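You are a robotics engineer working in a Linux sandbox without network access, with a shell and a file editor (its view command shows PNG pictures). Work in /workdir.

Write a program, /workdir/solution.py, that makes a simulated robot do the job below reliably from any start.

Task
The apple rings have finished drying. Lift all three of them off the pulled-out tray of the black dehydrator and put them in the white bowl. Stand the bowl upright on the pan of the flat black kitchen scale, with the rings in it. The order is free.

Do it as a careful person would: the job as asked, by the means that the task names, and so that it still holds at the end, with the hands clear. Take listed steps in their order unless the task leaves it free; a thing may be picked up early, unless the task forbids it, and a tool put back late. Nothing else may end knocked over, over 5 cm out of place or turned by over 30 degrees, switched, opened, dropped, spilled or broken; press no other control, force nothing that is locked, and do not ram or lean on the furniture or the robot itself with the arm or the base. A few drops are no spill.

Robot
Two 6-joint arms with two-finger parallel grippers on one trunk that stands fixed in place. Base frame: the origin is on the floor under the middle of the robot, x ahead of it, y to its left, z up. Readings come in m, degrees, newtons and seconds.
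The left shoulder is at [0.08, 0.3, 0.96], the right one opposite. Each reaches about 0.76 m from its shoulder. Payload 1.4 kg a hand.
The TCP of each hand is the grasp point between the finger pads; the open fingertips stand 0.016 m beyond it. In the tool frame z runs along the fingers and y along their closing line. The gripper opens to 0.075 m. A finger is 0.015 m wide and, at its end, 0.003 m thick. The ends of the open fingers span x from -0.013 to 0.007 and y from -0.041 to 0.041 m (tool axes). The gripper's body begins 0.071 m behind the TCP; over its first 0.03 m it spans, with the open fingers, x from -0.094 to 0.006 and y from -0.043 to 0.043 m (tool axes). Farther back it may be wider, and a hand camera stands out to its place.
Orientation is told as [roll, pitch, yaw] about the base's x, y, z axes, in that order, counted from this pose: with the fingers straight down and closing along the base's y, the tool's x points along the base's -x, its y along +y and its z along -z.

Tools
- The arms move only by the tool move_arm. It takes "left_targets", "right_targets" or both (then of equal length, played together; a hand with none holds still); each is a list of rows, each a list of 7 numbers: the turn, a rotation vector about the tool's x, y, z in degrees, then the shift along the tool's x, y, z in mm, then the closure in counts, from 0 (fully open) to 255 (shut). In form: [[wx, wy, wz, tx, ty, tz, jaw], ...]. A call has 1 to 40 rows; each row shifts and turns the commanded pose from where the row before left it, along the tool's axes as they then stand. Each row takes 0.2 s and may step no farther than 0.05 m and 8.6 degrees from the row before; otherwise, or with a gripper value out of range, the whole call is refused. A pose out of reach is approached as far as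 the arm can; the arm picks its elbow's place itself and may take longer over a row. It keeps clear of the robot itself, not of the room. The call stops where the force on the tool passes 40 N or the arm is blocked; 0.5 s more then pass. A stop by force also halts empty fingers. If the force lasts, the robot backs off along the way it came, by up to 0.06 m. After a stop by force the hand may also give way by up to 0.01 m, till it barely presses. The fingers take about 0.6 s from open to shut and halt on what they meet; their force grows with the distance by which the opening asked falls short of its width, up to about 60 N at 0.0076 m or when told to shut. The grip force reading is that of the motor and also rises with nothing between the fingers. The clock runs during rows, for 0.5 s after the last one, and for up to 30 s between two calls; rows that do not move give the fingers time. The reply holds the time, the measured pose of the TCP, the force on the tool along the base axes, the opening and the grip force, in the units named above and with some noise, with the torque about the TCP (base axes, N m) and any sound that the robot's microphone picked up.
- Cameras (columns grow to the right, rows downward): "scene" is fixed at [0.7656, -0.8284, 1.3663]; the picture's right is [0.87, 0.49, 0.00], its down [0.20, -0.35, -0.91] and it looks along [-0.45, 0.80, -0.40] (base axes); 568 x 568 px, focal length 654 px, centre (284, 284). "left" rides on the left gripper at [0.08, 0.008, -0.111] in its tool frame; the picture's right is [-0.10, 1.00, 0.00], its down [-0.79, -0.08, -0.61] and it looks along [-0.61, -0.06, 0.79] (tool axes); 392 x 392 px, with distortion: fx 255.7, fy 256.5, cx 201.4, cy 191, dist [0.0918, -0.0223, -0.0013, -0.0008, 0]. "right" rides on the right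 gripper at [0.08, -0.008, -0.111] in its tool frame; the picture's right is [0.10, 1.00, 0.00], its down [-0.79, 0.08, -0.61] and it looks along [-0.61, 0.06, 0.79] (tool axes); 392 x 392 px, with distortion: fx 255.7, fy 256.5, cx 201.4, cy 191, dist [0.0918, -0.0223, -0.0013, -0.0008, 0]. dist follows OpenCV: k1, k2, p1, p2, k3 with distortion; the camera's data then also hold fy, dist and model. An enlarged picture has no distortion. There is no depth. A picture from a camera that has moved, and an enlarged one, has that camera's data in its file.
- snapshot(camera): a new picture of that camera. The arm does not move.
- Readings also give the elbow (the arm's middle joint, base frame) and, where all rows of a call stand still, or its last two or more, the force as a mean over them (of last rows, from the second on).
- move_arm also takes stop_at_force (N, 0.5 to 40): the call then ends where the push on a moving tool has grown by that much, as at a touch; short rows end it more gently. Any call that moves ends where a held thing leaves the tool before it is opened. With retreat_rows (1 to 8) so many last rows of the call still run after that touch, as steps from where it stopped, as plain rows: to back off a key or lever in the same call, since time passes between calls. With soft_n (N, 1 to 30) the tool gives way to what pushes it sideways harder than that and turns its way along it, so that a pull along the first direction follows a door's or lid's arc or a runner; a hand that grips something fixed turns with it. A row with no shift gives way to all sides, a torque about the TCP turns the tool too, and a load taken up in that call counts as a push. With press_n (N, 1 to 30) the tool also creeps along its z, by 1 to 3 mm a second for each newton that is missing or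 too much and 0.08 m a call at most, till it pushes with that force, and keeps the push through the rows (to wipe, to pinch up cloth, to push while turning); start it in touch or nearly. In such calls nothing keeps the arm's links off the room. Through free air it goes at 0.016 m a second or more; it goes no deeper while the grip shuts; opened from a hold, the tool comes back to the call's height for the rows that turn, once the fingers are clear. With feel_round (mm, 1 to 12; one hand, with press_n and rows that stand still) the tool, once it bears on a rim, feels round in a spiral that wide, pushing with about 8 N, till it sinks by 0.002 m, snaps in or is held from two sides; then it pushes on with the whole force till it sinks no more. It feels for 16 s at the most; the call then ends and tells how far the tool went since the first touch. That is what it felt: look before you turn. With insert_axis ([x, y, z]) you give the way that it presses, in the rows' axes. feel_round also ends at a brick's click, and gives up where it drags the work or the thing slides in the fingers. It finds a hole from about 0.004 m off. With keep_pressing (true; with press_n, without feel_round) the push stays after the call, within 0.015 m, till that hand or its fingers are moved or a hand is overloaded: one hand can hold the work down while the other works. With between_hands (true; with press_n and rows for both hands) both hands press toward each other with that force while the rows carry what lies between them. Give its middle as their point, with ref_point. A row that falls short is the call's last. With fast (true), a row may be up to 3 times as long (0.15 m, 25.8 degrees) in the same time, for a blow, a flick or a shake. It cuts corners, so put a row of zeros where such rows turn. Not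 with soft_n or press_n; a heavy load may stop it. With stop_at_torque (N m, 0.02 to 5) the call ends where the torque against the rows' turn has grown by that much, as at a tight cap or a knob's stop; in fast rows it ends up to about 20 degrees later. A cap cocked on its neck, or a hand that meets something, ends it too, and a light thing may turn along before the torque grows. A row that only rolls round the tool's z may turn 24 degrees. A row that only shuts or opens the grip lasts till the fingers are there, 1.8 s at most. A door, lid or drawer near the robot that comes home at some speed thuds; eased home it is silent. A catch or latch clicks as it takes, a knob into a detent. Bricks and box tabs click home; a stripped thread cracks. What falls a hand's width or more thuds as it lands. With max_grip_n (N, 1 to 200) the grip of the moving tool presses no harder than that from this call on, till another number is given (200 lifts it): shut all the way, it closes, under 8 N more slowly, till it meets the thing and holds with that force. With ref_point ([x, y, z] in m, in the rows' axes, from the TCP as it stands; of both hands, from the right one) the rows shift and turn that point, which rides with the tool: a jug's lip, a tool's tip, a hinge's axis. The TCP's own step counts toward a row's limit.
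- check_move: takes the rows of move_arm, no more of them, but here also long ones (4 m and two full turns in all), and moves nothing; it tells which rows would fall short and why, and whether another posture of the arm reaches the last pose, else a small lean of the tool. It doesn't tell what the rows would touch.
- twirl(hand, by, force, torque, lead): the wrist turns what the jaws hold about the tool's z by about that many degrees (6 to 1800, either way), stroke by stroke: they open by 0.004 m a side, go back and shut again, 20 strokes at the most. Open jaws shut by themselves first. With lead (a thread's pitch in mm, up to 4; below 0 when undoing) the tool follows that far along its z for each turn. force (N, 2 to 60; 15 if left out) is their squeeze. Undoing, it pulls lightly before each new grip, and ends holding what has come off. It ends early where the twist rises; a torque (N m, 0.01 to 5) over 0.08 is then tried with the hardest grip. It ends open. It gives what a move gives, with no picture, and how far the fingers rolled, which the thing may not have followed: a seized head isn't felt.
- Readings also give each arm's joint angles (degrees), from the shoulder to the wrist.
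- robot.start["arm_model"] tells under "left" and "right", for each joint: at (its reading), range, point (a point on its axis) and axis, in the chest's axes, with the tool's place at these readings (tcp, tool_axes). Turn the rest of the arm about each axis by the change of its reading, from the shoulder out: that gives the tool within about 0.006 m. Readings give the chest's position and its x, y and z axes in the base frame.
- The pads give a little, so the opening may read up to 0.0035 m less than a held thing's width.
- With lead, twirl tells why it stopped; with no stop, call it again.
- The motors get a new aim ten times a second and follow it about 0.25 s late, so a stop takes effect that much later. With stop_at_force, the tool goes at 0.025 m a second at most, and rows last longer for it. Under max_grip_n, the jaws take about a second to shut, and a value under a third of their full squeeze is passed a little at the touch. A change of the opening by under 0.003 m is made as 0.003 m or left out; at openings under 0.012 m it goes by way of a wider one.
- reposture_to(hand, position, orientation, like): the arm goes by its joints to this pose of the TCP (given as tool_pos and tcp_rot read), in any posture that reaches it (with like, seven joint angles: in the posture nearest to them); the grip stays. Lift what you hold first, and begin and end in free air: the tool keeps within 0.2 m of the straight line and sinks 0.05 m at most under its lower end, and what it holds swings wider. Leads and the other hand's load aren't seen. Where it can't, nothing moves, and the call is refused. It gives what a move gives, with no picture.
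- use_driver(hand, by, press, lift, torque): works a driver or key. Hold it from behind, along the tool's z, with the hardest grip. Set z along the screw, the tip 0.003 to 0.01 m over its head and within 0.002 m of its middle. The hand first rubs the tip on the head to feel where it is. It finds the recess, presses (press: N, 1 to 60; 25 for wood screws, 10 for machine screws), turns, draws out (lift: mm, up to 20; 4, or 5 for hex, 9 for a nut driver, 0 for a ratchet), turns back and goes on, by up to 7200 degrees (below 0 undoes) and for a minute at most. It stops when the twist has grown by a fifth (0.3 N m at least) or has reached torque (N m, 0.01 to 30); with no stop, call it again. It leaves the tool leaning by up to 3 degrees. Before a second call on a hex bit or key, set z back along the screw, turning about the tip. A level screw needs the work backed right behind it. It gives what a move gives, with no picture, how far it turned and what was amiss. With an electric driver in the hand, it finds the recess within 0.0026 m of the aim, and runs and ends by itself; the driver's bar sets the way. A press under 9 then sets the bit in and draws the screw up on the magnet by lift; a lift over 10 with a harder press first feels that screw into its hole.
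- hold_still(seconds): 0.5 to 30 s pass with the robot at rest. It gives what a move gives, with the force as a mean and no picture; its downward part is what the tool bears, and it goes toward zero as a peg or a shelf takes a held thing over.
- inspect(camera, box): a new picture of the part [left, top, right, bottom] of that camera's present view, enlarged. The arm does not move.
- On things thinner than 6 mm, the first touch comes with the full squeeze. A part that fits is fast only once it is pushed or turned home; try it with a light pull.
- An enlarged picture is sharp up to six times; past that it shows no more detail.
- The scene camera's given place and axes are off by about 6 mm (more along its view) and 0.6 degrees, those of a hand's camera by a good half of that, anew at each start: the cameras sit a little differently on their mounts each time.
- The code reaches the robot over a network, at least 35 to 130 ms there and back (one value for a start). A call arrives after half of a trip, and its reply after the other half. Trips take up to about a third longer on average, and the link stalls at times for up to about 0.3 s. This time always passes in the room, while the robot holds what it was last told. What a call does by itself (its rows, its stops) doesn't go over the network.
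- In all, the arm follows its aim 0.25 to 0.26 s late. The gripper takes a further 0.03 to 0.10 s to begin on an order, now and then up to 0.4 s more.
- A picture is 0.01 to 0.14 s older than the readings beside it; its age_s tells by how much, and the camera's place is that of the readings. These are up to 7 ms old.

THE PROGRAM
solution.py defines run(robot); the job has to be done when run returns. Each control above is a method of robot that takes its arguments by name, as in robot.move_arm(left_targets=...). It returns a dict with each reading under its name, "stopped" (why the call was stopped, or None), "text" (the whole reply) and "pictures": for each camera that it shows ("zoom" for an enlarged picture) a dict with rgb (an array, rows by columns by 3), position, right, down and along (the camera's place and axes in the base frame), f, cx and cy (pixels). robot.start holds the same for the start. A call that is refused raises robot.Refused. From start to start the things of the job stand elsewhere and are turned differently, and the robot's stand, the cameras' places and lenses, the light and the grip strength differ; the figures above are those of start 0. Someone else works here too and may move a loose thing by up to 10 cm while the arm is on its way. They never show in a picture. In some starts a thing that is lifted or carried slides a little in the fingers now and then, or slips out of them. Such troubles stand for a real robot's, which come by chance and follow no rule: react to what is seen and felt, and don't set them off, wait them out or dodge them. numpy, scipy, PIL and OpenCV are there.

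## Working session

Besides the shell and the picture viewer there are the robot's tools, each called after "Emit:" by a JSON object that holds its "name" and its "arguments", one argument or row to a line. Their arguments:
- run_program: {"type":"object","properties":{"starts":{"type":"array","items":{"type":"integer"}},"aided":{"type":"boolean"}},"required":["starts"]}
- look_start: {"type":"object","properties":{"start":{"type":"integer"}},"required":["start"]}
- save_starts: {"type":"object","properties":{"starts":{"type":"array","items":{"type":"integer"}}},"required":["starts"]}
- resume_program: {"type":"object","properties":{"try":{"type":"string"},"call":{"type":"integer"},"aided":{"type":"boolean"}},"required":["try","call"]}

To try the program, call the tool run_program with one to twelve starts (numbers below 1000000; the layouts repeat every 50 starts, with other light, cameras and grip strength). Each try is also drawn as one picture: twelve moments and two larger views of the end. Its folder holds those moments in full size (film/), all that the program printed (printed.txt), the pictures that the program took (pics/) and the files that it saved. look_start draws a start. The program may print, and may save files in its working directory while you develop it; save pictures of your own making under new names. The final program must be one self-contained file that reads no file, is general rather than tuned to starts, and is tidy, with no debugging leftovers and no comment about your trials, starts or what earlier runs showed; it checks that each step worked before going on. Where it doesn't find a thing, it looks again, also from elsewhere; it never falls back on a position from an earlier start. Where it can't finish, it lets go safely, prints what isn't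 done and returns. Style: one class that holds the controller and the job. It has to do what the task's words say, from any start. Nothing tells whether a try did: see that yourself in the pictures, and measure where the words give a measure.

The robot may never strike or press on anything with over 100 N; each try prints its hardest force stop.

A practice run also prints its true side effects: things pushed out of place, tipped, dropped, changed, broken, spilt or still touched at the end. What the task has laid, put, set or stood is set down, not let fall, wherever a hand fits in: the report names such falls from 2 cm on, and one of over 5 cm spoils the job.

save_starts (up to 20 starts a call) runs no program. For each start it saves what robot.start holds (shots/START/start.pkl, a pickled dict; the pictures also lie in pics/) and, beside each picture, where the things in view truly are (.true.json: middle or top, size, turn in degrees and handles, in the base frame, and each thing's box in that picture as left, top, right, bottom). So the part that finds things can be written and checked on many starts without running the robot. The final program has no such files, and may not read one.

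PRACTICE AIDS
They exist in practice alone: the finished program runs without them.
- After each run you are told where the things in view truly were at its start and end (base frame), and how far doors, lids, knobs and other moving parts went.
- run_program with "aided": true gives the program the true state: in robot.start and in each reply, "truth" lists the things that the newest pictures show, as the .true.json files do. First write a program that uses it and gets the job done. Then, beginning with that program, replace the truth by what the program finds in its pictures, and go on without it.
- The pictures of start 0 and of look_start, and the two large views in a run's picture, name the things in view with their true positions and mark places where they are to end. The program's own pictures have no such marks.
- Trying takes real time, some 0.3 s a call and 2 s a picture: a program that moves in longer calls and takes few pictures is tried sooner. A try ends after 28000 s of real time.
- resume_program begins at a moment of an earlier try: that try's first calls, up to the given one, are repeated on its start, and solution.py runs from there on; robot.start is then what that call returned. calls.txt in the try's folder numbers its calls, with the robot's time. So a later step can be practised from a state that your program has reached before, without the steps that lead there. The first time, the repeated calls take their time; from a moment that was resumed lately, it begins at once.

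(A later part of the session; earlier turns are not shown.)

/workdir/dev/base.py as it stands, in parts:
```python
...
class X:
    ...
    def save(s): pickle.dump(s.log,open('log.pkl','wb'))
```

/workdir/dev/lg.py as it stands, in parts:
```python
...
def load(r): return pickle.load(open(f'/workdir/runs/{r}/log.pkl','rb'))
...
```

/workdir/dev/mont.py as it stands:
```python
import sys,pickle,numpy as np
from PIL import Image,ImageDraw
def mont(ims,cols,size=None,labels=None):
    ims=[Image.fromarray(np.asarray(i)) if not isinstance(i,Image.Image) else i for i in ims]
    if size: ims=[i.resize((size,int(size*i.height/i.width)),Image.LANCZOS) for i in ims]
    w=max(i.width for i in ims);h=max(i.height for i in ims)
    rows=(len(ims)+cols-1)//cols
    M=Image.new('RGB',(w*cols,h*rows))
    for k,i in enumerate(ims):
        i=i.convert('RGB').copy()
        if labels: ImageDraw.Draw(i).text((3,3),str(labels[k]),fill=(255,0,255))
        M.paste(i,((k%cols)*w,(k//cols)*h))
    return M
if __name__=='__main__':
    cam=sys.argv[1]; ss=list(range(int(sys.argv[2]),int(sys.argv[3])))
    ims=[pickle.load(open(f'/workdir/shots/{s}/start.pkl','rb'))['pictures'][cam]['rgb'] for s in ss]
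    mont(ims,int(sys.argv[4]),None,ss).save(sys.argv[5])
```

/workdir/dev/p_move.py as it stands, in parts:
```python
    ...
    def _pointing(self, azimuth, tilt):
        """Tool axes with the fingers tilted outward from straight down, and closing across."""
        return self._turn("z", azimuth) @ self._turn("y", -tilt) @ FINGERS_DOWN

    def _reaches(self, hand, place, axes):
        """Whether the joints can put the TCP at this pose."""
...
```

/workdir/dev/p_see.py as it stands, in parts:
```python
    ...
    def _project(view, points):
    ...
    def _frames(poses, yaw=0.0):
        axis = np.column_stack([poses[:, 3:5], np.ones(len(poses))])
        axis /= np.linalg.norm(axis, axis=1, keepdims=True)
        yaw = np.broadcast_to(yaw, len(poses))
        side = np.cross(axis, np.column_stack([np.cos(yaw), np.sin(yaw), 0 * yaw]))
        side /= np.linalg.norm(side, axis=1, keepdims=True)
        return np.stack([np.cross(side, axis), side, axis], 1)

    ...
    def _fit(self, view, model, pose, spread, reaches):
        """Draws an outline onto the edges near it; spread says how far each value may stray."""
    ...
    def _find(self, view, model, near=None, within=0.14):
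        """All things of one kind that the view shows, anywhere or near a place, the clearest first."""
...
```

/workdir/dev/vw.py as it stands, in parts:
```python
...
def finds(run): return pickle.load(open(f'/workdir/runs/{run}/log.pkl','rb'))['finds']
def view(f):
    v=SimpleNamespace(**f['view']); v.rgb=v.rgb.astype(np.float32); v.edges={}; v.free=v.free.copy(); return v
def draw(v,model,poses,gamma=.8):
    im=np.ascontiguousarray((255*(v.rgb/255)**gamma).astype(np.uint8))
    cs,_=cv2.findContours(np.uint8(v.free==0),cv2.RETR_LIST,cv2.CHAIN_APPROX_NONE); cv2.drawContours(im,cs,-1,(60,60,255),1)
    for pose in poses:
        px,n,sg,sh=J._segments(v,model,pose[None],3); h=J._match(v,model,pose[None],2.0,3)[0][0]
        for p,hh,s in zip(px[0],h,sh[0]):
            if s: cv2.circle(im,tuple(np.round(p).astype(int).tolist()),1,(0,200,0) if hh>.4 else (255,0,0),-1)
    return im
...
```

```bash
cd /workdir; cat dev/tail_dev.py; cat dev/tr.sh; cat dev/vw.py; cat dev/sub.py
```

```text
import pickle, sys, time, traceback
np.set_printoptions(precision=1, suppress=True, linewidth=200)
class Spy:
    def __init__(s, r):
        s.r = r; s.start = r.start; s.Refused = r.Refused; s.n = 0; s.truth = r.start.get('truth') or []; s.npic = 0
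    def __getattr__(s, k):
        f = getattr(s.r, k)
        def g(**kw):
            rep = f(**kw); s.n += 1
            if rep.get('pictures'): s.truth = rep.get('truth') or []; s.npic += 1
            if rep.get('stopped') or 'ound' in rep.get('text', '').replace('round', ''): TR.write('      TEXT %s\n' % rep['text'].replace('\n', ' | ')[:900])
            return rep
        return g
TR = open('trace.txt', 'w')
class Dev(AppleRingJob):
    def __init__(s, r):
        s.finds = []; s.depth = 0; s.moves = []
        super().__init__(r)
    def say(s, *a): TR.write('%d t%.0f %s' % (s.robot.n, s.reading['time'], ' ' * s.depth) + ' '.join(str(x) for x in a) + '\n'); TR.flush()
    def _go(s, hand, place, axes, within=0.012, pace=0.04):
        n = s.robot.n
        try: super()._go(hand, place, axes, within, pace)
        finally:
            p, R = s._pose(hand)
            if s.robot.n > n: s.say('go', hand[0], place * 1000, 'tilt%.0f' % np.degrees(np.arccos(-axes[2, 2])), 'n%d' % (s.robot.n - n), 'err', (p - place) * 1000, '%.1fdeg' % s._angle(R @ axes.T), 'trail', (s.arms[hand].aim[0] - p) * 1000, 'w%.1f' % (s._opening(hand) * 1000))
    def _play(s, hand, rows, **o):
        try: super()._play(hand, rows, **o)
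        finally: s.moves.append((s.robot.n, hand, s.arms[hand].aim, {k: v for k, v in s.reading.items() if k.startswith(hand) or k in ('time', 'stopped')}))
    def _grip(s, hand, opening, force=None):
        if force and LOOK: s._extra(hand)
        super()._grip(hand, opening, force); s.say('grip', hand[0], round(opening * 1000), '-> w%.1f F%.1f' % (s._opening(hand) * 1000, s.reading[hand + '_gripper_force']))
    def _extra(s, hand):
        v = s._snapshot(hand); s._keep(v, 'none', None, 0, [])
    def _keep(s, view, name, near, within, fits):
        d = {k: (v.astype(np.uint8) if k == 'rgb' else np.copy(v) if isinstance(v, np.ndarray) else v) for k, v in vars(view).items() if k != 'edges'}
        s.finds.append(dict(n=s.robot.n, view=d, model=name, near=None if near is None else near.copy(), within=within, truth=s.robot.truth, fits=[(f.pose.copy(), f.support) for f in fits]))
    def _find(s, view, model, near=None, within=0.14):
        fits = super()._find(view, model, near, within); name = [k for k, v in vars(s.models).items() if v is model][0]
        s._keep(view, name, near, within, fits)
        tn = dict(ring='apple ring', bowl='used dish', scale='kitchen scale').get(name); dz = dict(ring=.003, bowl=-.034, scale=.009).get(name, 0)
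        C = np.array([t['centre'] for t in s.robot.truth if t['name'] == tn and 'centre' in t]).reshape(-1, 3) + [0, 0, dz]
        s.say('FIND', view.camera[0], name, *['%s s%.2f tilt%s' % (f.place * 1000, f.support, np.degrees(f.axis[:2])) + (' e%s;' % ((f.place - C[np.linalg.norm(C - f.place, axis=1).argmin()]) * 1000) if len(C) else ';') for f in fits],
              *[('true', t['centre'], t.get('tilt')) for t in s.robot.truth if t['name'] == tn and 'centre' in t and ((t.get('tilt') or 0) > 1 or not fits)])
        return fits
    def _room_by_tray(s):
        r = super()._room_by_tray(); s.say('ROOM', r, [round(t['centre'][1] - .196, 3) for t in s.robot.truth if 'drying' in t['name']], [t['centre'] for t in s.robot.truth if t['name'] == 'used dish' and 'centre' in t]); return r
    def _pan_beneath(s, view):
        prior = s.scale.pose.copy(); r = super()._pan_beneath(view); s.finds[-1]['prior'] = prior; s.say('beneath', r * 1000); return r
def _traced(name):
    def f(s, *a, **k):
        s.say(name.upper(), *[x for x in a if isinstance(x, str)]); s.depth += 1
        try: return getattr(AppleRingJob, name)(s, *a, **k)
        except RuntimeError as e: s.say('!!', e); raise
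        finally: s.depth -= 1
    setattr(Dev, name, f)
for _n in ('_pick_ring', '_put_ring', '_bring_bowl', '_weigh_bowl', '_carry_bowl', '_clear_hands', '_look_for_rings'): _traced(_n)
LOOK = True
def run(robot):
    j = Dev(Spy(robot))
    try: j.run()
    finally:
        print('calls', j.robot.n, 'pics', j.robot.npic, 't', j.reading['time'], 'cal', [a.calibrated for a in j.arms.values()])
        pickle.dump(dict(finds=j.finds, moves=j.moves), open('log.pkl', 'wb')); TR.close()
#!/bin/bash
# tr.sh run from to [width]
awk -v a=$2 -v b=$3 '{ if ($1 ~ /^[0-9]+$/) n=$1+0; if (n>=a && n<=b) print }' /workdir/runs/$1/trace.txt | sed 's/  */ /g; s/\[ /[/g' | cut -c1-${4:-170}
import sys,pickle,glob; sys.path.insert(0,'/workdir/dev')
import numpy as np,cv2
from types import SimpleNamespace
from mont import mont
import final
np.set_printoptions(precision=1,suppress=True,linewidth=190)
_st=pickle.load(open('/workdir/shots/0/start.pkl','rb')); J=final.AppleRingJob(SimpleNamespace(start=_st))
def finds(run): return pickle.load(open(f'/workdir/runs/{run}/log.pkl','rb'))['finds']
def view(f):
    v=SimpleNamespace(**f['view']); v.rgb=v.rgb.astype(np.float32); v.edges={}; v.free=v.free.copy(); return v
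def draw(v,model,poses,gamma=.8):
    im=np.ascontiguousarray((255*(v.rgb/255)**gamma).astype(np.uint8))
    cs,_=cv2.findContours(np.uint8(v.free==0),cv2.RETR_LIST,cv2.CHAIN_APPROX_NONE); cv2.drawContours(im,cs,-1,(60,60,255),1)
    for pose in poses:
        px,n,sg,sh=J._segments(v,model,pose[None],3); h=J._match(v,model,pose[None],2.0,3)[0][0]
        for p,hh,s in zip(px[0],h,sh[0]):
            if s: cv2.circle(im,tuple(np.round(p).astype(int).tolist()),1,(0,200,0) if hh>.4 else (255,0,0),-1)
    return im
def show(items,cols=5,size=330,out='/workdir/dev/a.png'):
    ims=[];lab=[]
    for run,ns in items:
        seen=set()
        for f in finds(run):
            if f['n'] in ns and f['n'] not in seen:
                seen.add(f['n']); v=view(f); m=getattr(J.models,f['model'],None)
                ims.append(draw(v,m,[p for p,s in f['fits']])); lab.append(f"{run} {f['n']} {f['model']}")
    mont(ims,cols,size,lab).save(out)
if __name__=='__main__':
    show([(a.split(':')[0],[int(x) for x in a.split(':')[1].split(',')]) for a in sys.argv[1:]])
def sub(f,*pairs):
    f='/workdir/dev/'+f; s=open(f).read()
    for a,b in zip(pairs[::2],pairs[1::2]):
        assert a in s,(f,a); s=s.replace(a,b)
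    open(f,'w').write(s)
def between(f,a,b,new):
    f='/workdir/dev/'+f; s=open(f).read(); i=s.index(a); j=s.index(b,i) if b else len(s)
    open(f,'w').write(s[:i]+new+s[j:])
```

```bash
cd /workdir; dev/tr.sh 008_start3 105 150; echo; dev/tr.sh 008_start13 132 160; echo; dev/tr.sh 008_start10 100 125
```

```text
105 t135 FIND r bowl [486.7 -95.2 912.4] s0.91 tilt[-0.7 -0.5] e[5.7 4.8 2.4];
105 t135 _CARRY_BOWL
106 t138 grip r 45 -> w44.9 F0.0
107 t141 go r [410. -132.5 1035. ] tilt20 n1 err [1.3 1.4 -3.5] 1.1deg trail [-0.6 0.2 3.1] w44.9
108 t141 go r [410. -132.5 1020.5] tilt20 n1 err [0.7 0.3 0.3] 0.1deg trail [-1.2 -0.2 2.8] w44.9
109 t141 FIND r bowl [479. -92.8 907.3] s0.91 tilt[0.3 -0.1] e[-2. 7.2 -2.7];
111 t144 go r [416.1 -124.4 963.5] tilt20 n2 err [-0.4 0.2 -1.4] 0.2deg trail [-1.4 2.2 -4. ] w44.9
113 t147 grip r 0 -> w12.5 F32.2
117 t151 go r [416.1 -124.4 997.5] tilt20 n4 err [1.4 0.1 1.2] 0.3deg trail [10.9 9.5 25.4] w12.5
118 t151 FIND r bowl [487.7 -97.6 946.4] s0.70 tilt[-2.2 -0.9] e[0.7 8.4 -1.6]; ('true', [0.487, -0.106, 0.982], 2)
120 t153 go r [412. -118.1 996.2] tilt18 n2 err [0.1 0.2 2.6] 0.3deg trail [13.4 9.6 17.5] w12.5
122 t157 go r [482.1 -269.8 996.2] tilt18 n2 err [-0.9 0.7 0.1] 1.2deg trail [17.3 1.3 18.7] w12.5
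123 t157 FIND r bowl ('true', [0.553, -0.281, 0.978], 1)
123 t157 !! the bowl does not sit well in the fingers
123 t157 !! the bowl does not sit well in the fingers
123 t157 _CLEAR_HANDS
124 t160 go r [416.1 -124.4 996.3] tilt20 n1 err [5.4 -7. -3.1] 2.1deg trail [11.9 8.3 21.8] w12.5
126 t162 go r [416.1 -124.4 963.5] tilt20 n2 err [-1.5 -0.5 -0.5] 0.5deg trail [13.8 12.1 23.7] w12.5
127 t164 grip r 42 -> w42.1 F0.0
129 t166 go r [424.4 -119.1 1035. ] tilt24 n2 err [1.1 2. 8.1] 1.1deg trail [-2.4 0.8 -4.9] w42.1
130 t167 grip r 75 -> w74.9 F0.0
131 t170 go r [300. -300. 1055.] tilt15 n1 err [0.2 3.2 -4.7] 0.5deg trail [-2.2 -2.3 0.3] w74.9
131 t170 _WEIGH_BOWL
132 t171 go r [419.4 -275.3 1081. ] tilt20 n1 err [-3. -4. 0.7] 0.4deg trail [0.8 1.7 -0.5] w74.9
133 t171 FIND r scale [535.2 -272.6 924.9] s0.79 tilt[0.5 0.2] e[5.2 7.4 -3.1];
134 t176 go r [428. -112.5 1079.5] tilt25 n1 err [-0.1 -0.5 0.1] 0.6deg trail [0.9 2.2 -0.6] w74.9
135 t176 FIND r bowl [491.8 -101.2 912.9] s0.88 tilt[-0.7 -0.2] e[6.8 5.8 2.9];
135 t176 _CARRY_BOWL
136 t179 grip r 45 -> w44.9 F0.1
137 t182 go r [414.6 -136.5 1035. ] tilt20 n1 err [-0.2 1.1 -3.3] 1.1deg trail [-1.3 -0. 4.7] w44.9
138 t182 go r [414.6 -136.5 1021. ] tilt20 n1 err [-0.4 0.2 1.1] 0.4deg trail [-0.9 -0.2 3.6] w44.9
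139 t182 FIND r bowl [482.9 -99.5 906.9] s0.92 tilt[0.3 -0.3] e[-2.1 7.5 -3.1];
140 t184 go r [408.6 -135.4 1016. ] tilt20 n1 err [1.1 -0.5 -0.2] 0.6deg trail [-2. 0.4 3.8] w44.9
141 t184 FIND r bowl [483.4 -99.6 907.1] s0.91 tilt[0.1 0.2] e[-1.6 7.4 -2.9];
144 t188 go r [419.7 -129.5 963.4] tilt20 n3 err [0.1 0.9 -0.6] 0.2deg trail [0.5 1.5 1.5] w44.9
146 t190 grip r 0 -> w11.3 F31.9
149 t194 go r [419.7 -129.5 997.4] tilt20 n3 err [-0.5 -0.4 -1.5] 0.4deg trail [15.7 9.7 27.9] w11.3
150 t194 FIND r bowl [488.5 -103.6 942.3] s0.71 tilt[-0.8 -2.4] e[0.5 8.4 -1.7]; ('true', [0.488, -0.112, 0.978], 2)

132 t163 FIND r scale [584.1 -225.6 926.8] s0.86 tilt[1. 1.4] e[4.1 4.4 -1.2];
133 t167 go r [461.1 -31.1 1069.9] tilt30 n1 err [0.5 1.3 0.7] 0.4deg trail [0.2 0.9 -3.1] w74.9
134 t167 FIND r bowl [515.9 -2.3 915.9] s0.79 tilt[-0.2 -1.6] e[1.9 10.7 5.9];
134 t167 _CARRY_BOWL
135 t170 grip r 45 -> w45.1 F0.0
136 t173 go r [445.9 -51.5 1035. ] tilt20 n1 err [1.2 1.5 -7.6] 1.3deg trail [-0.7 0. 4.6] w45.1
137 t173 FIND r bowl [513.6 -8.9 917.9] s0.88 tilt[-0.4 1.4] e[-0.4 4.1 7.9];
139 t176 go r [453.5 -44.8 974.5] tilt20 n2 err [-1.2 0.4 1.7] 0.6deg trail [0.4 0.2 -1.6] w45.1
141 t178 grip r 0 -> w9.6 F34.0
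144 t182 go r [453.5 -44.8 1008.5] tilt20 n3 err [1.5 0.2 -4.1] 0.6deg trail [10.9 10.1 28.8] w9.6
145 t182 FIND r bowl ('true', [0.521, -0.012, 0.978], 7)
145 t182 !! the bowl does not sit well in the fingers
145 t182 !! the bowl does not sit well in the fingers
145 t182 _CLEAR_HANDS
146 t184 go r [453.5 -44.8 974.5] tilt20 n1 err [-0.1 0.9 0.9] 0.1deg trail [10.9 9.2 27.9] w9.6
147 t186 grip r 40 -> w39.4 F0.0
148 t187 go r [464.5 -36.6 1035. ] tilt25 n1 err [1. -0.3 9.6] 1.5deg trail [-1.2 2.2 -1. ] w39.4
149 t188 grip r 75 -> w74.9 F0.0
150 t190 go r [299.9 -300.1 1055. ] tilt15 n1 err [-2.7 0.5 -2.9] 0.3deg trail [1.8 0.9 0.8] w74.9
150 t190 _WEIGH_BOWL
151 t192 go r [461.6 -230.9 1076.7] tilt25 n1 err [1.3 -2. 2.8] 0.4deg trail [0.6 2.8 -2. ] w74.9
152 t192 FIND r scale ('true', [0.58, -0.23, 0.919], 0)
153 t192 FIND s scale ('true', [0.58, -0.23, 0.919], 0)
154 t199 go r [407.5 -127.5 1081.1] tilt20 n1 err [0.4 2.8 -3.4] 0.5deg trail [0.2 0. 1.4] w74.9
155 t199 FIND r scale [585.3 -217.9 927. ] s0.88 tilt[1.4 0.1] e[5.3 12.1 -1. ];
156 t203 go r [448. -37. 1078.1] tilt35 n1 err [-1.3 -5.8 2.7] 0.8deg trail [1.5 5.8 -1.3] w74.9
157 t203 FIND r bowl [527. 4.5 917.5] s0.81 tilt[-1.1 -1.6] e[4. 11.5 7.5];
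157 t203 _CARRY_BOWL
158 t206 grip r 45 -> w45.1 F0.1
159 t209 go r [454.4 -45. 1035. ] tilt20 n1 err [-1.3 4.5 -8.2] 1.2deg trail [-0. -0.5 5.3] w45.1
160 t210 go r [454.4 -45. 1023.7] tilt20 n1 err [1.5 -0.4 1. ] 0.2deg trail [-1.5 -0.1 4.3] w45.1

100 t126 go l [528. 248. 1057.6] tilt30 n1 err [-1.2 1.5 8.4] 0.9deg trail [-0.8 0.9 -3.1] w74.9
101 t126 FIND l ring [588.6 249.4 933.3] s0.97 tilt[-1. 1.8] e[-1.4 -0.6 -0.7];
102 t128 go l [579.6 254.1 1035. ] tilt38 n1 err [-1.4 -1. 4.1] 0.2deg trail [0.6 1.8 -7.2] w74.9
104 t129 go l [579.6 254.1 993.1] tilt38 n2 err [0.4 -0.1 -1.8] 0.2deg trail [-1.3 1.9 6. ] w74.9
105 t129 FIND l ring [589.8 254.3 935.5] s0.96 tilt[-0. -1.4] e[-0.2 4.3 1.5];
107 t131 go l [583.1 253.5 968.4] tilt38 n2 err [-0.8 0.9 2.3] 0.5deg trail [-0.6 -0.9 -4.9] w74.9
108 t131 FIND l ring [590.4 250.2 934.4] s0.98 tilt[0.1 -0.3] e[0.4 0.2 0.4];
114 t137 go l [583.8 250.6 945.4] tilt38 n6 err [1.3 -0.6 5.2] 0.2deg trail [-14.8 1. -14.2] w74.9
116 t143 grip l 0 -> w0.0 F39.3
116 t143 !! the ring is not between the fingers
116 t143 _CLEAR_HANDS
117 t144 go l [581.6 247.4 1035. ] tilt37 n1 err [-10.3 1.1 -4.4] 3.1deg trail [-1. 2.5 -4.6] w0.0
118 t146 grip l 75 -> w74.9 F0.0
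119 t148 go l [300.1 300.1 1055. ] tilt15 n1 err [3.7 1.9 -4.7] 0.6deg trail [-4.7 -1. 0.2] w74.9
119 t148 _PICK_RING left
120 t150 go l [528.5 246. 1053.3] tilt30 n1 err [-4.9 1.4 2.2] 0.4deg trail [0.1 -2.4 -2. ] w74.9
121 t150 FIND l ring [574.8 215.9 932.2] s0.95 tilt[-0.1 1.3] e[-3.2 -1.1 -1.8];
122 t151 go l [567.9 219.7 1035. ] tilt38 n1 err [0.4 0.5 3.8] 0.3deg trail [-0.3 -2.9 -5.8] w74.9
124 t153 go l [567.9 219.7 992.3] tilt38 n2 err [0.1 -1. -0.3] 0.5deg trail [-1.7 -1.6 5.9] w74.9
125 t153 FIND l ring [578.8 218. 934.4] s0.96 tilt[-0.3 -0.9] e[0.8 1. 0.4];
```

```bash
cd /workdir; python3 dev/vw.py 008_start10:101,105,108,115,121 008_start3:118,123 008_start13:137,140,145; python3 - <<'E'
import pickle,numpy as np
np.set_printoptions(precision=1,suppress=True)
L=pickle.load(open('/workdir/runs/008_start10/log.pkl','rb'))
for n,h,aim,r in L['moves']:
    if 105<=n<=118: print(n,h,aim[0]*1000,np.array(r[h+'_tool_pos'])*1000,r[h+'_tcp_rot'],r[h+'_wrist_force'],r[h+'_grip_width'],r['time'])
for f in L['finds']:
    if 100<=f['n']<=125: print(f['n'],[(t['centre'],t.get('tilt')) for t in f['truth'] if t['name']=='apple ring' and 'centre' in t])
E
```

```text
106 left [581.8 255.4 974.4] [583.2 255.4 977. ] [-1.0, -41.5, -4.3] [6.8, 0.2, 2.9] 0.0749 130.5
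107 left [581.7 253.5 965.8] [582.3 254.4 970.7] [-0.4, -40.9, -4.6] [-3.1, 0.4, 0.3] 0.0749 131.2
109 left [583.3 249.7 940.4] [584.9 250.6 950.9] [-0.2, -40.6, -5.3] [0.3, 0.4, 2.3] 0.0749 133.1
110 left [582.2 249.7 936.4] [588.  250.5 950.5] [-0.2, -41.5, -5.3] [1.3, 0.1, 3.7] 0.0749 133.8
111 left [578.  249.9 936.4] [587.8 250.5 950.5] [-0.2, -41.5, -5.2] [2.3, 0.1, 3.1] 0.0749 134.6
112 left [574.  250.  936.4] [586.2 249.8 950.6] [0.0, -41.0, -5.4] [1.5, 0.6, 2.6] 0.0749 135.3
113 left [571.6 250.8 936.4] [585.2 250.4 950.4] [-0.1, -40.6, -5.2] [-4.2, -0.1, -0.5] 0.0749 136.1
114 left [570.3 251.  936.4] [585.1 250.  950.6] [-0.1, -40.6, -5.2] [0.1, 0.4, 0.8] 0.0749 136.8
116 left [570.3 251.  936.4] [581.6 247.4 951. ] [-0.3, -39.8, -5.6] [-3.3, 0.3, 0.4] 0.0 142.6
117 left [ 570.3  251.  1026. ] [ 571.3  248.5 1030.6] [-0.2, -36.7, -5.7] [-0.9, 0.8, -0.5] 0.0 144.2
118 left [ 570.3  251.  1026. ] [ 571.3  250.1 1030.5] [0.2, -36.6, -5.8] [-7.4, 0.5, -3.8] 0.0749 146.0
101 [([0.508, -0.118, 0.927], 0), ([0.59, 0.25, 0.931], 1), ([0.506, -0.116, 0.921], 0)]
105 [([0.508, -0.118, 0.927], 0), ([0.59, 0.25, 0.931], 1), ([0.506, -0.116, 0.921], 0)]
108 [([0.508, -0.118, 0.927], 0), ([0.59, 0.25, 0.931], 1), ([0.506, -0.116, 0.921], 0)]
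115 [([0.508, -0.118, 0.927], 0), ([0.581, 0.197, 0.931], 1), ([0.506, -0.116, 0.921], 0)]
121 [([0.508, -0.118, 0.927], 0), ([0.578, 0.217, 0.931], 1), ([0.506, -0.116, 0.921], 0)]
125 [([0.508, -0.118, 0.927], 0), ([0.578, 0.217, 0.931], 1), ([0.506, -0.116, 0.921], 0)]
```

View /workdir/dev/a.png

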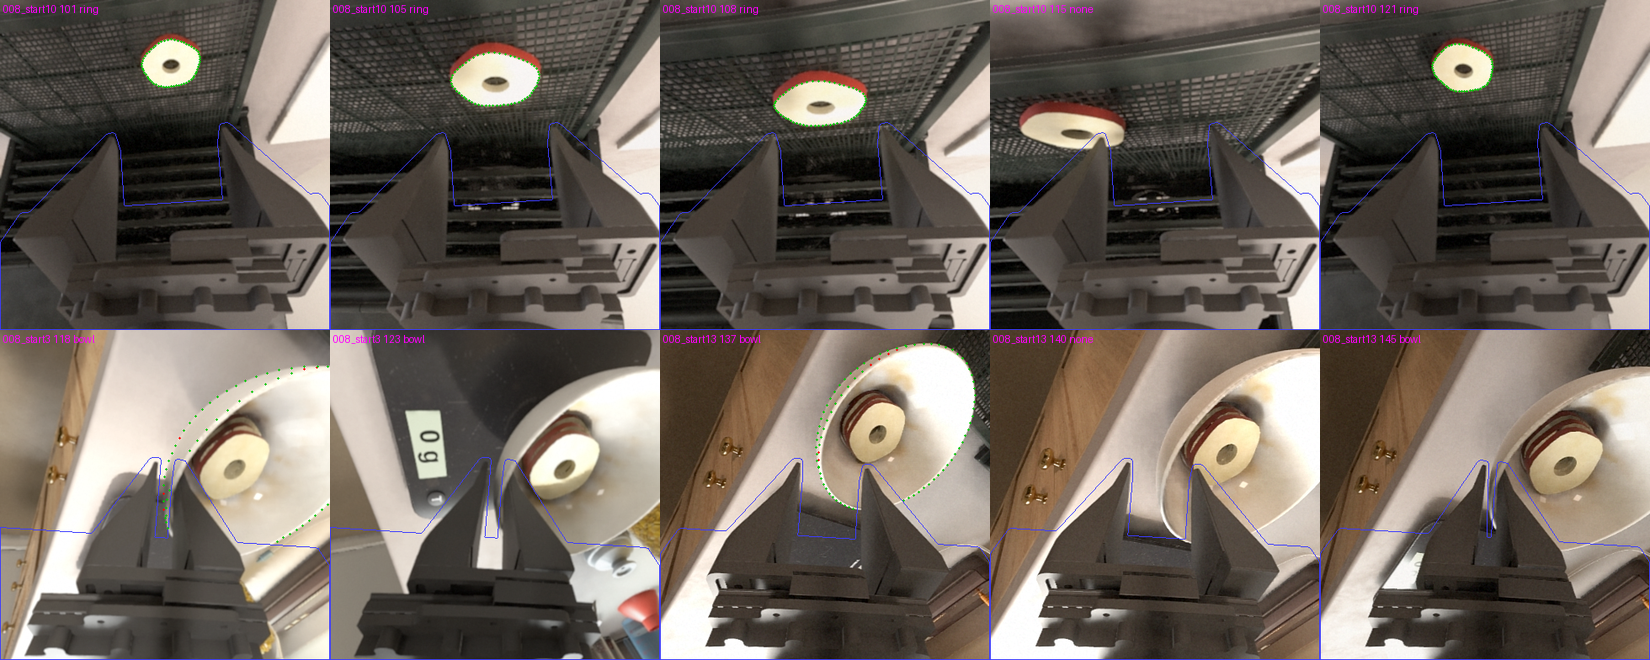

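```bash
cd /workdir; cat > dev/t_held.py <<'E'
from vw import *
import os
ims=[];lab=[]
runs=sys.argv[1:]
for run in runs:
    for f in finds(run):
        if f['model']=='bowl' and f['within']==0.04:
            v=view(f); m=J.models.bowl
            pose=np.r_[f['near'],0,0]
            fit=J._fit(v,m,pose,[.02,.02,.02,.1,.1],(16,10,6,3,2,2))
            T=[t for t in f['truth'] if t['name']=='used dish' and 'centre' in t]
            e=(fit.place-(np.array(T[0]['centre'])-[0,0,.034]))*1000 if T else None
            print(run,f['n'],'s%.2f shown%.2f'%(fit.support,fit.shown.mean()),np.degrees(fit.axis[:2]),'moved',(fit.place-f['near'])*1000,'e',e,T[0].get('tilt') if T else None,'orig',[(p[:3]*1000,round(s,2)) for p,s in f['fits']], 'hits',fit.hits.sum())
            ims.append(draw(v,m,[fit.pose]));lab.append(f"{run} {f['n']}")
mont(ims[:18],6,280,lab[:18]).save('/workdir/dev/a.png')
E
cd dev; python3 t_held.py 007_start1 008_start3 008_start10 008_start13 008_start19
```

```text
007_start1 156 s0.24 shown0.43 [-3.6  2.7] moved [11.2 -1.9 -0.8] e [7.3 7.2 7.2] 2 orig [(array([ 487.1, -113.2,  947.5]), np.float32(0.65))] hits 15.619229
007_start1 161 s0.65 shown0.48 [ 0.4 -0.7] moved [-0.2  0.5  0.3] e [ 1.9 -3.1  7.6] 1 orig [(array([ 553.9, -276.2,  951.6]), np.float32(0.65))] hits 41.947945
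008_start3 118 s0.36 shown0.47 [-1.2  0.1] moved [ 2.7 -3.1  6.1] e [-2.4 10.8  0.5] 2 orig [(array([487.7, -97.6, 946.4]), np.float32(0.7))] hits 23.61695
008_start3 123 s0.57 shown0.49 [ 1.1 -1.8] moved [-2.   1.6  2.2] e [-1.9 10.7 -1. ] 1 orig [] hits 37.019783
008_start3 150 s0.27 shown0.44 [-1.4  1.3] moved [5.5 0.9 2.6] e [ 0.9 13.9 -2.2] 2 orig [(array([ 488.5, -103.6,  942.3]), np.float32(0.71))] hits 17.37849
008_start3 155 s0.61 shown0.49 [ 0.9 -2. ] moved [-1.8  2.1  2.3] e [-2.1 10.7  0.4] 1 orig [(array([ 552.3, -265.7,  942. ]), np.float32(0.61))] hits 39.209587
008_start10 32 s0.38 shown0.49 [-13.9   0.6] moved [24.6 -7.8 -6. ] e [24.  -5.  -3.8] 6 orig [(array([ 558.8, -143.1,  934.1]), np.float32(0.73))] hits 24.32303
008_start10 36 s0.74 shown0.49 [0.3 0. ] moved [ 0.4  0.6 -0.1] e [3.5 2.3 6.4] 1 orig [(array([ 509.3, -114.8,  927.5]), np.float32(0.74))] hits 47.947945
008_start10 157 s0.24 shown0.39 [-2.  -0.6] moved [-0.4  1.3 11.4] e [-1.8  9.8 13.3] 5 orig [(array([ 519.7, -119.5,  958.1]), np.float32(0.7))] hits 15.274377
008_start10 162 s0.47 shown0.48 [-8.4  7.4] moved [ 17.3 -15.9 -17.7] e [ 21.5 -20.5 -10.6] 2 orig [(array([ 606.3, -333.1,  950.3]), np.float32(0.68))] hits 30.36235
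008_start13 33 s0.70 shown0.50 [-4.  -5.1] moved [ 6.8 -0.4  4.5] e [ 2.3  8.3 11.2] 6 orig [(array([621.8, -34.5, 937.4]), np.float32(0.56))] hits 45.263924
008_start13 37 s0.66 shown0.50 [-1.7 -0.6] moved [ 3.9  1.6 -2.8] e [-1.  10.7  8.1] 2 orig [(array([514. ,  -0.3, 932.1]), np.float32(0.65))] hits 42.704926
008_start13 145 s0.60 shown0.48 [-4.4 -6.5] moved [7.3 4.7 6.2] e [ 1.3 11.4 10.7] 7 orig [] hits 38.93293
008_start13 169 s0.67 shown0.50 [-1.4 -2.4] moved [ 6.9 -1.4  2.8] e [-0.5  9.4 10.9] 2 orig [(array([529.4,  -2.6, 950.9]), np.float32(0.67))] hits 43.71765
008_start13 174 s0.59 shown0.48 [ 1.2 -1.2] moved [-2.1  1.7  2.1] e [-0.7  5.4  9.6] 1 orig [(array([ 605.9, -213.6,  954.8]), np.float32(0.62))] hits 38.261642
008_start19 31 s0.42 shown0.49 [-9.1  5.1] moved [ 20.7 -14.   -3.8] e [16.3 -5.1 -9.7] 4 orig [(array([ 597.6, -152. ,  927.6]), np.float32(0.71))] hits 26.929525
008_start19 36 s0.44 shown0.47 [-6.8  3.3] moved [ 17.3  -3.6 -12.8] e [ 17.4  -1.9 -12.2] 0 orig [(array([ 509.6, -115.1,  924.4]), np.float32(0.72))] hits 28.80563
008_start19 140 s0.25 shown0.48 [-3.8  0.7] moved [0.8 0.  4.8] e [-2.6  8.3  0.8] 3 orig [(array([ 514.7, -124.5,  943.9]), np.float32(0.77))] hits 15.922478
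008_start19 145 s0.71 shown0.51 [ 0.7 -0.7] moved [-0.2 -0.1 -0. ] e [ 0.   0.4 -0.1] 2 orig [(array([ 603.1, -331.6,  939.8]), np.float32(0.71))] hits 46.263924
```

View /workdir/dev/a.png

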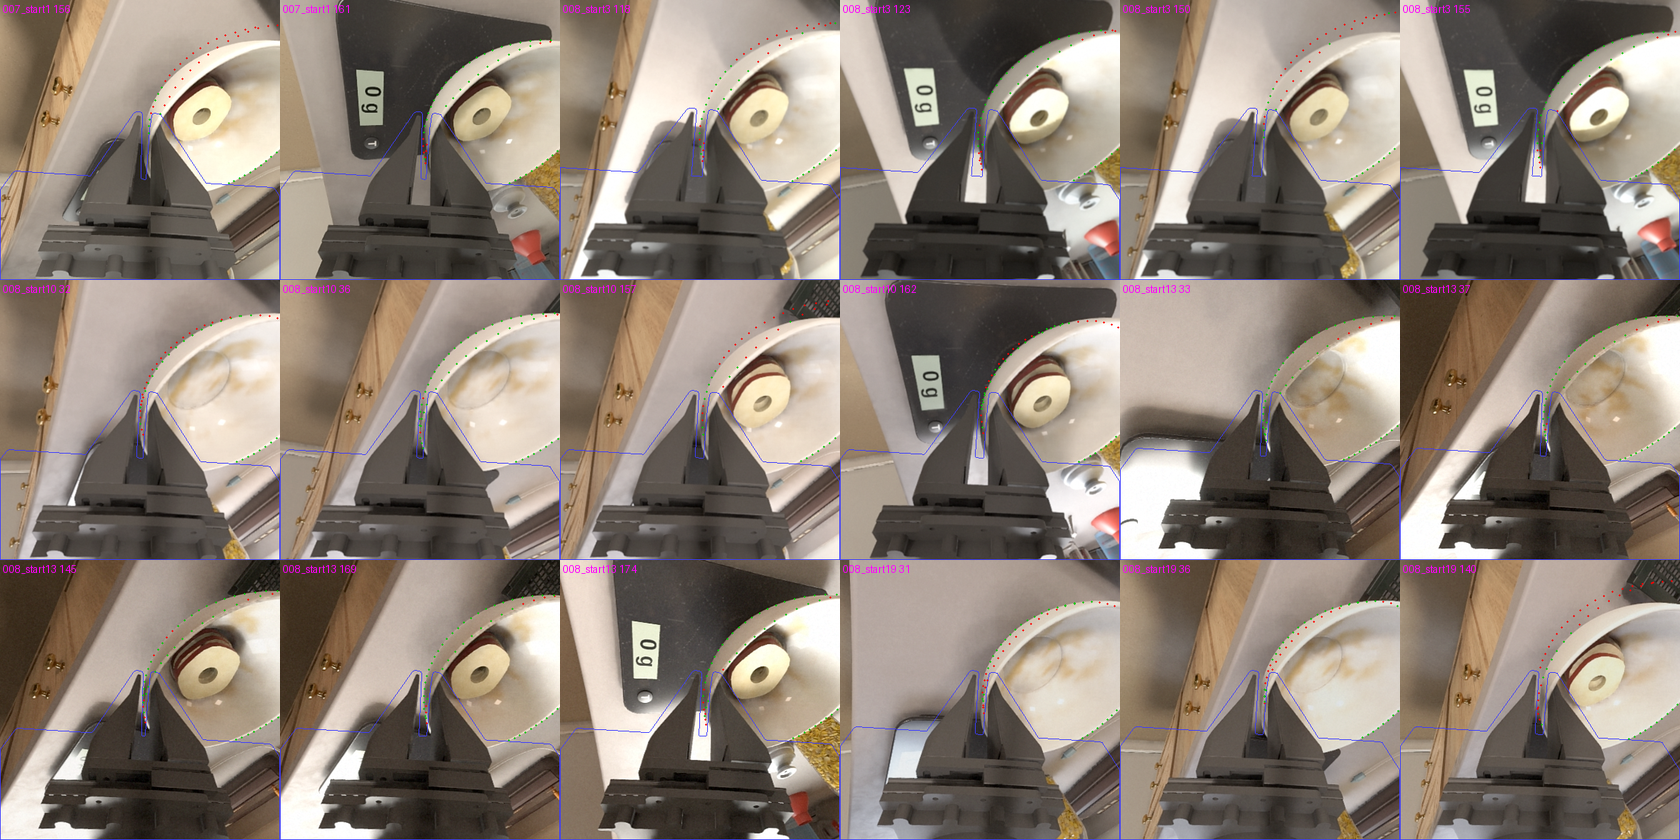

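```bash
cd /workdir/dev; cat > t_held.py <<'E'
from vw import *
import os,time
from scipy.spatial.transform import Rotation
ims=[];lab=[]
runs=sys.argv[1:]
def held(v,m):
    steps=np.arange(-.009,.0091,.003); slopes=np.arange(-.24,.241,.04)
    g=np.stack(np.meshgrid(steps,steps,steps,slopes,slopes),-1).reshape(-1,5)
    return g
for run in runs:
    for f in finds(run):
        if f['model']=='bowl' and f['within']==0.04:
            v=view(f); m=J.models.bowl
            for p,s in f['fits'][:1]:
                ax=J._frames(p[None])[0,2]
                print(run,f['n'],'centre',(p[:3]+ax*final.BOWL_SPHERE_Z-v.tcp)@v.tool*1000,'axis',np.degrees(ax@v.tool)[:2],'foot',(p[:3]-v.tcp)@v.tool*1000)
E
python3 t_held.py 007_start1 008_start3 008_start10 008_start13 008_start19
```

```text
007_start1 156 centre [-9.4 73.1  8.1] axis [-0.2 16.6] foot [-9.1 52.3 77. ]
007_start1 161 centre [-9.1 73.2  7.8] axis [-0.3 16.8] foot [-8.7 52.1 76.7]
008_start3 118 centre [-7.4 73.5  5.5] axis [ 0.1 17.6] foot [-7.5 51.4 74. ]
008_start3 150 centre [-8.4 73.1  6.2] axis [-1.6 17.7] foot [-6.3 50.9 74.7]
008_start3 155 centre [-7.9 72.8  4.1] axis [-2.7 18. ] foot [-4.5 50.2 72.4]
008_start10 32 centre [-5.6 72.5  2.6] axis [-1.9 13.1] foot [-3.2 56.1 72.6]
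008_start10 36 centre [-5.6 72.6  2.6] axis [-2.2 12.8] foot [-2.8 56.4 72.7]
008_start10 157 centre [-7.9 73.   3.3] axis [ 0.3 15.5] foot [-8.3 53.5 72.6]
008_start10 162 centre [-7.9 72.9  3.1] axis [-0.1 15.3] foot [-7.8 53.6 72.5]
008_start13 33 centre [-6.6 72.7  5.2] axis [-3.9 18.1] foot [-1.7 50.  73.4]
008_start13 37 centre [-7.2 73.6  8.5] axis [-3.9 16.4] foot [-2.3 53.  77.4]
008_start13 169 centre [-6.5 73.7  6.9] axis [-1.2 16.5] foot [-4.9 53.  75.8]
008_start13 174 centre [-5.9 73.1  4.3] axis [-2.4 17.2] foot [-2.9 51.5 72.9]
008_start19 31 centre [-7.5 72.9  2.9] axis [ 0.9 15.2] foot [-8.6 53.9 72.3]
008_start19 36 centre [-7.5 73.1  3.2] axis [ 1.  14.9] foot [-8.7 54.4 72.7]
008_start19 140 centre [-8.8 73.2  4.6] axis [-1.9 17.1] foot [-6.4 51.7 73.3]
008_start19 145 centre [-8.9 73.2  4.7] axis [-1.9 17.2] foot [-6.6 51.6 73.4]
```

```bash
cd /workdir/dev; cat > /tmp/t.py <<'E'
import sys; sys.path.insert(0,'/workdir/dev')
from vw import *
print(J.arms['left'].limits.tolist())
for z in (0.9,1.035,1.1,1.15):
  for r in (0.1,0.15,0.2,0.25,0.3,0.4,0.5):
    p=np.r_[J.arms['left'].points[0,:2]+[r,0],z]
    ok=[t for t in range(-20,61,2) if J._reaches('left',p,J._pointing(0,t))]
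    print(z,r,(min(ok),max(ok)) if ok else None,end=' | ')
  print()
import pickle
for s in range(40):
    try: st=pickle.load(open(f'/workdir/shots/{s}/start.pkl','rb'))
    except: continue
    print(s,np.round(np.array(st['left_tool_pos'])*1000),np.round(st['left_tcp_rot']),np.round(np.array(st['right_tool_pos'])*1000),np.round(st['right_tcp_rot'])) if s%4==1 or s==19 else 0
E
python3 /tmp/t.py; grep -h ROOM ../runs/*/trace.txt; grep -h "grip l 0" ../runs/00[78]*/trace.txt | awk '{print $7,$8}' | tr '\n' ';'
```

```text
[[-148.0, 173.0], [-88.0, 118.0], [0.0, 0.0], [28.0, 175.0], [-88.0, 88.0], [2.0, 178.0], [-118.0, 118.0]]
0.9 0.1 (-20, 42) | 0.9 0.15 (-20, 52) | 0.9 0.2 (-20, 60) | 0.9 0.25 (-20, 60) | 0.9 0.3 (-20, 60) | 0.9 0.4 (-8, 60) | 0.9 0.5 (12, 60) | 
1.035 0.1 (16, 60) | 1.035 0.15 (4, 60) | 1.035 0.2 (2, 60) | 1.035 0.25 (2, 60) | 1.035 0.3 (4, 60) | 1.035 0.4 (12, 60) | 1.035 0.5 (28, 60) | 
1.1 0.1 (36, 60) | 1.1 0.15 (26, 60) | 1.1 0.2 (20, 60) | 1.1 0.25 (18, 60) | 1.1 0.3 (18, 60) | 1.1 0.4 (24, 60) | 1.1 0.5 (38, 60) | 
1.15 0.1 (46, 60) | 1.15 0.15 (38, 60) | 1.15 0.2 (32, 60) | 1.15 0.25 (28, 60) | 1.15 0.3 (28, 60) | 1.15 0.4 (34, 60) | 1.15 0.5 (48, 60) | 
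1 [312. 302. 888.] [ 0. -1.  0.] [ 307. -298.  885.] [ 0. -0.  0.]
5 [307. 300. 884.] [ 0. -0. -0.] [ 306. -302.  884.] [-0.  0.  0.]
9 [301. 300. 892.] [-0.  1. -0.] [ 308. -300.  885.] [-0. -0.  1.]
13 [303. 300. 893.] [ 0.  0. -0.] [ 307. -300.  884.] [ 0. -0.  0.]
17 [302. 300. 889.] [ 0.  1. -1.] [ 306. -299.  884.] [ 0. -0.  0.]
19 [304. 298. 884.] [-0.  0. -1.] [ 306. -300.  885.] [ 0. -0.  0.]
21 [ 306.  300. 1033.] [ 0. -0. -1.] [ 238. -461. 1034.] [ 0. -0. -0.]
25 [306. 298. 885.] [-0.  0. -0.] [ 306. -300.  885.] [ 0. -0.  0.]
29 [306. 299. 885.] [-1. -0. -0.] [ 307. -300.  884.] [ 0. -0.  0.]
33 [307. 302. 885.] [ 0. -0.  0.] [ 305. -298.  884.] [0. 0. 1.]
37 [306. 301. 885.] [-0. -0.  0.] [ 307. -302.  884.] [-0. -0.  0.]
13 t18  ROOM 0.10200000000000006 [-0.046] [[0.545, -0.141, 0.944]]
12 t17  ROOM 0.10800000000000007 [0.054] [[0.62, -0.038, 0.944]]
12 t18  ROOM 0.10400000000000006 [-0.046] [[0.591, -0.143, 0.944]]
w59.6 F2.8;w58.7 F5.5;w63.8 F4.8;w57.2 F8.2;w59.0 F2.9;w0.0 F39.3;w58.3 F5.1;w58.2 F5.8;w58.6 F5.9;w63.7 F3.5;w58.5 F6.0;w58.9 F5.5;w63.4 F5.9;w56.6 F14.9;w59.3 F2.2;w64.0 F2.8;
```

```bash
cd /workdir/dev; cat > t_pre.py <<'E'
from vw import *
ims=[];lab=[]
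for run in sys.argv[1:]:
    F=finds(run)
    for i,f in enumerate(F):
        if f['model']=='none' and F[i-1]['model']=='ring':
            v=view(f); m=J.models.ring; prior=F[i-1]['fits'][0][0]
            near=min((p for p,s in F[i-1]['fits']),key=lambda p:np.linalg.norm(p[:2]-v.tcp[:2]))
            fits=J._find(v,m,near[:3],0.03)
            print(run,f['n'],[( (x.place-near[:3])*1000,round(float(x.support),2),round(x.shown.mean(),2),'tool',(x.place-v.tcp)@v.tool*1000) for x in fits])
            ims.append(draw(v,m,[x.pose for x in fits]));lab.append(f"{run} {f['n']}")
mont(ims[:12],6,260,lab[:12]).save('/workdir/dev/a.png')
E
python3 t_pre.py 008_start3 008_start10 008_start13 008_start19 007_start1
```

```text
008_start3 28 [(array([ 1.3, -1.1, -1. ]), 0.95, np.float64(1.0), 'tool', array([ 0.2, -0.6, 14.7]))]
008_start3 56 [(array([ 0.6, -1.6,  0.4]), 0.92, np.float64(0.97), 'tool', array([ 2.1, -1.5, 13.2]))]
008_start3 83 [(array([1. , 0.5, 0.1]), 0.95, np.float64(1.0), 'tool', array([ 2.1,  0.2, 13. ]))]
008_start10 62 [(array([ 0.6, -0.9,  0.9]), 0.9, np.float64(1.0), 'tool', array([ 1.5, -1.3, 13.3]))]
008_start10 85 [(array([ 0.7, -1.5, -0.5]), 0.94, np.float64(1.0), 'tool', array([ 0.3, -0.3, 15.3]))]
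008_start10 115 []
008_start10 130 [(array([ 0.7, -0.4,  0.4]), 0.95, np.float64(1.0), 'tool', array([ 0.7,  0.6, 14.1]))]
008_start13 64 [(array([ 0.4, -2.7, -0.3]), 0.97, np.float64(1.0), 'tool', array([ 1.8, -1.5, 15. ]))]
008_start13 88 [(array([1.1, 1.1, 0.2]), 0.95, np.float64(1.0), 'tool', array([ 0.7,  1.7, 13.7]))]
008_start13 115 [(array([ 1. , -0.4, -0.1]), 0.95, np.float64(1.0), 'tool', array([ 0.9,  0.6, 13.9]))]
008_start19 57 [(array([ 0.2, -2.2,  0.1]), 0.82, np.float64(0.97), 'tool', array([ 1.2, -2.3, 13.7]))]
008_start19 83 [(array([ 0.6, -0.3, -0.1]), 0.95, np.float64(1.0), 'tool', array([ 1.9,  0.2, 13.1]))]
008_start19 111 [(array([ 0.7, -1.7,  0.2]), 0.94, np.float64(0.93), 'tool', array([ 1.2, -2.1, 13.5]))]
007_start1 30 [(array([ 0.1, -1.4, -0.5]), 0.87, np.float64(1.0), 'tool', array([ 1.4, -1.4, 13.3]))]
007_start1 63 [(array([ 0.5, -1.1, -0.2]), 0.97, np.float64(1.0), 'tool', array([ 1.9, -0.7, 12.9]))]
007_start1 91 [(array([ 0.9, -0.5, -0.5]), 0.96, np.float64(0.93), 'tool', array([ 2.1, -1.7, 12. ]))]
```

View /workdir/dev/a.png

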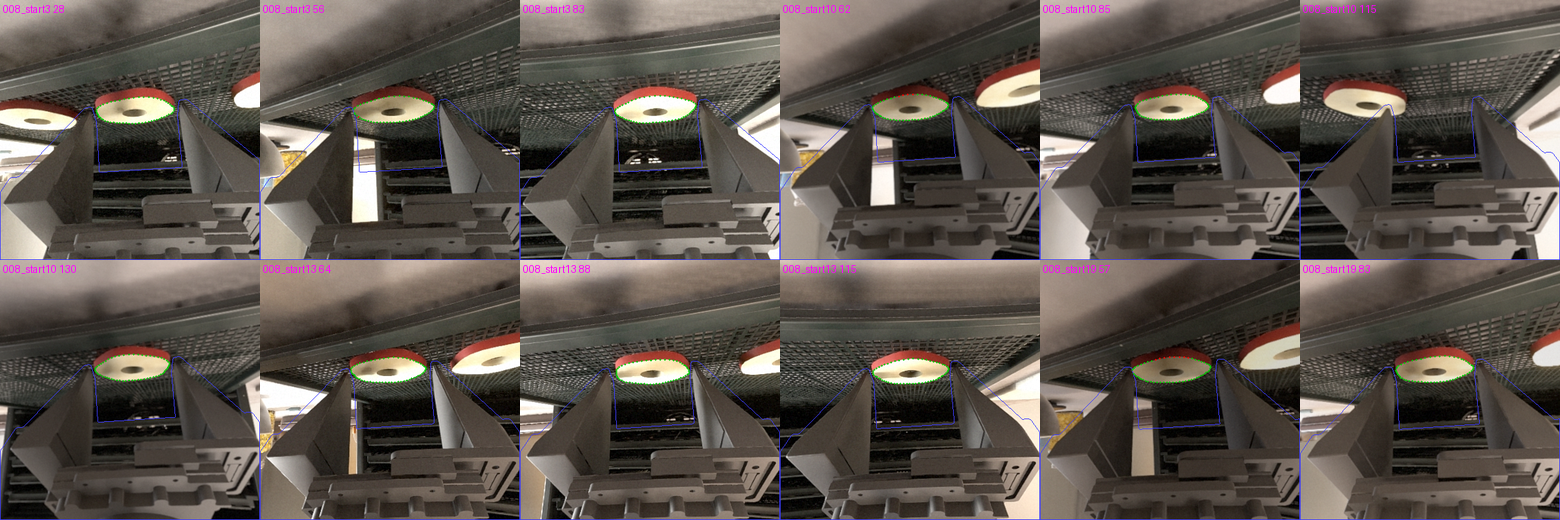

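```bash
cd /workdir/dev; cat > t_room.py <<'E'
from vw import *
import re
ims=[];lab=[]
for run in sys.argv[1:]:
    ns=[int(l.split()[0]) for l in open(f'/workdir/runs/{run}/trace.txt') if 'ROOM' in l]
    for f in finds(run):
        if f['n'] in ns and f['model']=='bowl' and f['within']>.1 and f['fits']:
            v=view(f); pose=f['fits'][0][0]; ax=J._frames(pose[None])[0,2]
            from scipy.spatial.transform import Rotation
            c=Rotation.from_rotvec(np.cross(ax,[0,0,1])).as_matrix(); v.axes=c@v.axes; v.origin=v.tcp+c@(v.origin-v.tcp); b=v.tcp+c@(pose[:3]-v.tcp)
            im=draw(v,J.models.bowl,[np.r_[b,0,0]],.6)
            T=[t for t in f['truth'] if t['name']=='used dish'][0]['centre']; D=[t for t in f['truth'] if 'drying' in t['name']][0]['centre']
            room=D[1]-.196-T[1]; print(run,room,b*1000,T)
            x0=min(t['centre'][0] for t in f['truth'] if t['name']=='apple ring' and 'centre' in t)
            for r,col in((room,(0,255,0)),(room+.01,(255,0,0))):
                for p in J._project(v,np.array([[x,b[1]+r,b[2]+.031] for x in x0+np.arange(-.04,.06,.01)])): cv2.circle(im,tuple(np.round(p).astype(int).tolist()),1,col,-1)
            ims.append(im);lab.append(f"{run} {f['n']}")
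mont(ims[:12],3,520,lab[:12]).save('/workdir/dev/a.png')
E
python3 t_room.py 008_start10 008_start13 008_start19
```

```text
Traceback (most recent call last):
  File "/workdir/dev/t_room.py", line 12, in <module>
    T=[t for t in f['truth'] if t['name']=='used dish'][0]['centre']; D=[t for t in f['truth'] if 'drying' in t['name']][0]['centre']
      ~~~~~~~~~~~~~~~~~~~~~~~~~~~~~~~~~~~~~~~~~~~~~~~~~~~~^^^^^^^^^^
KeyError: 'centre'
```

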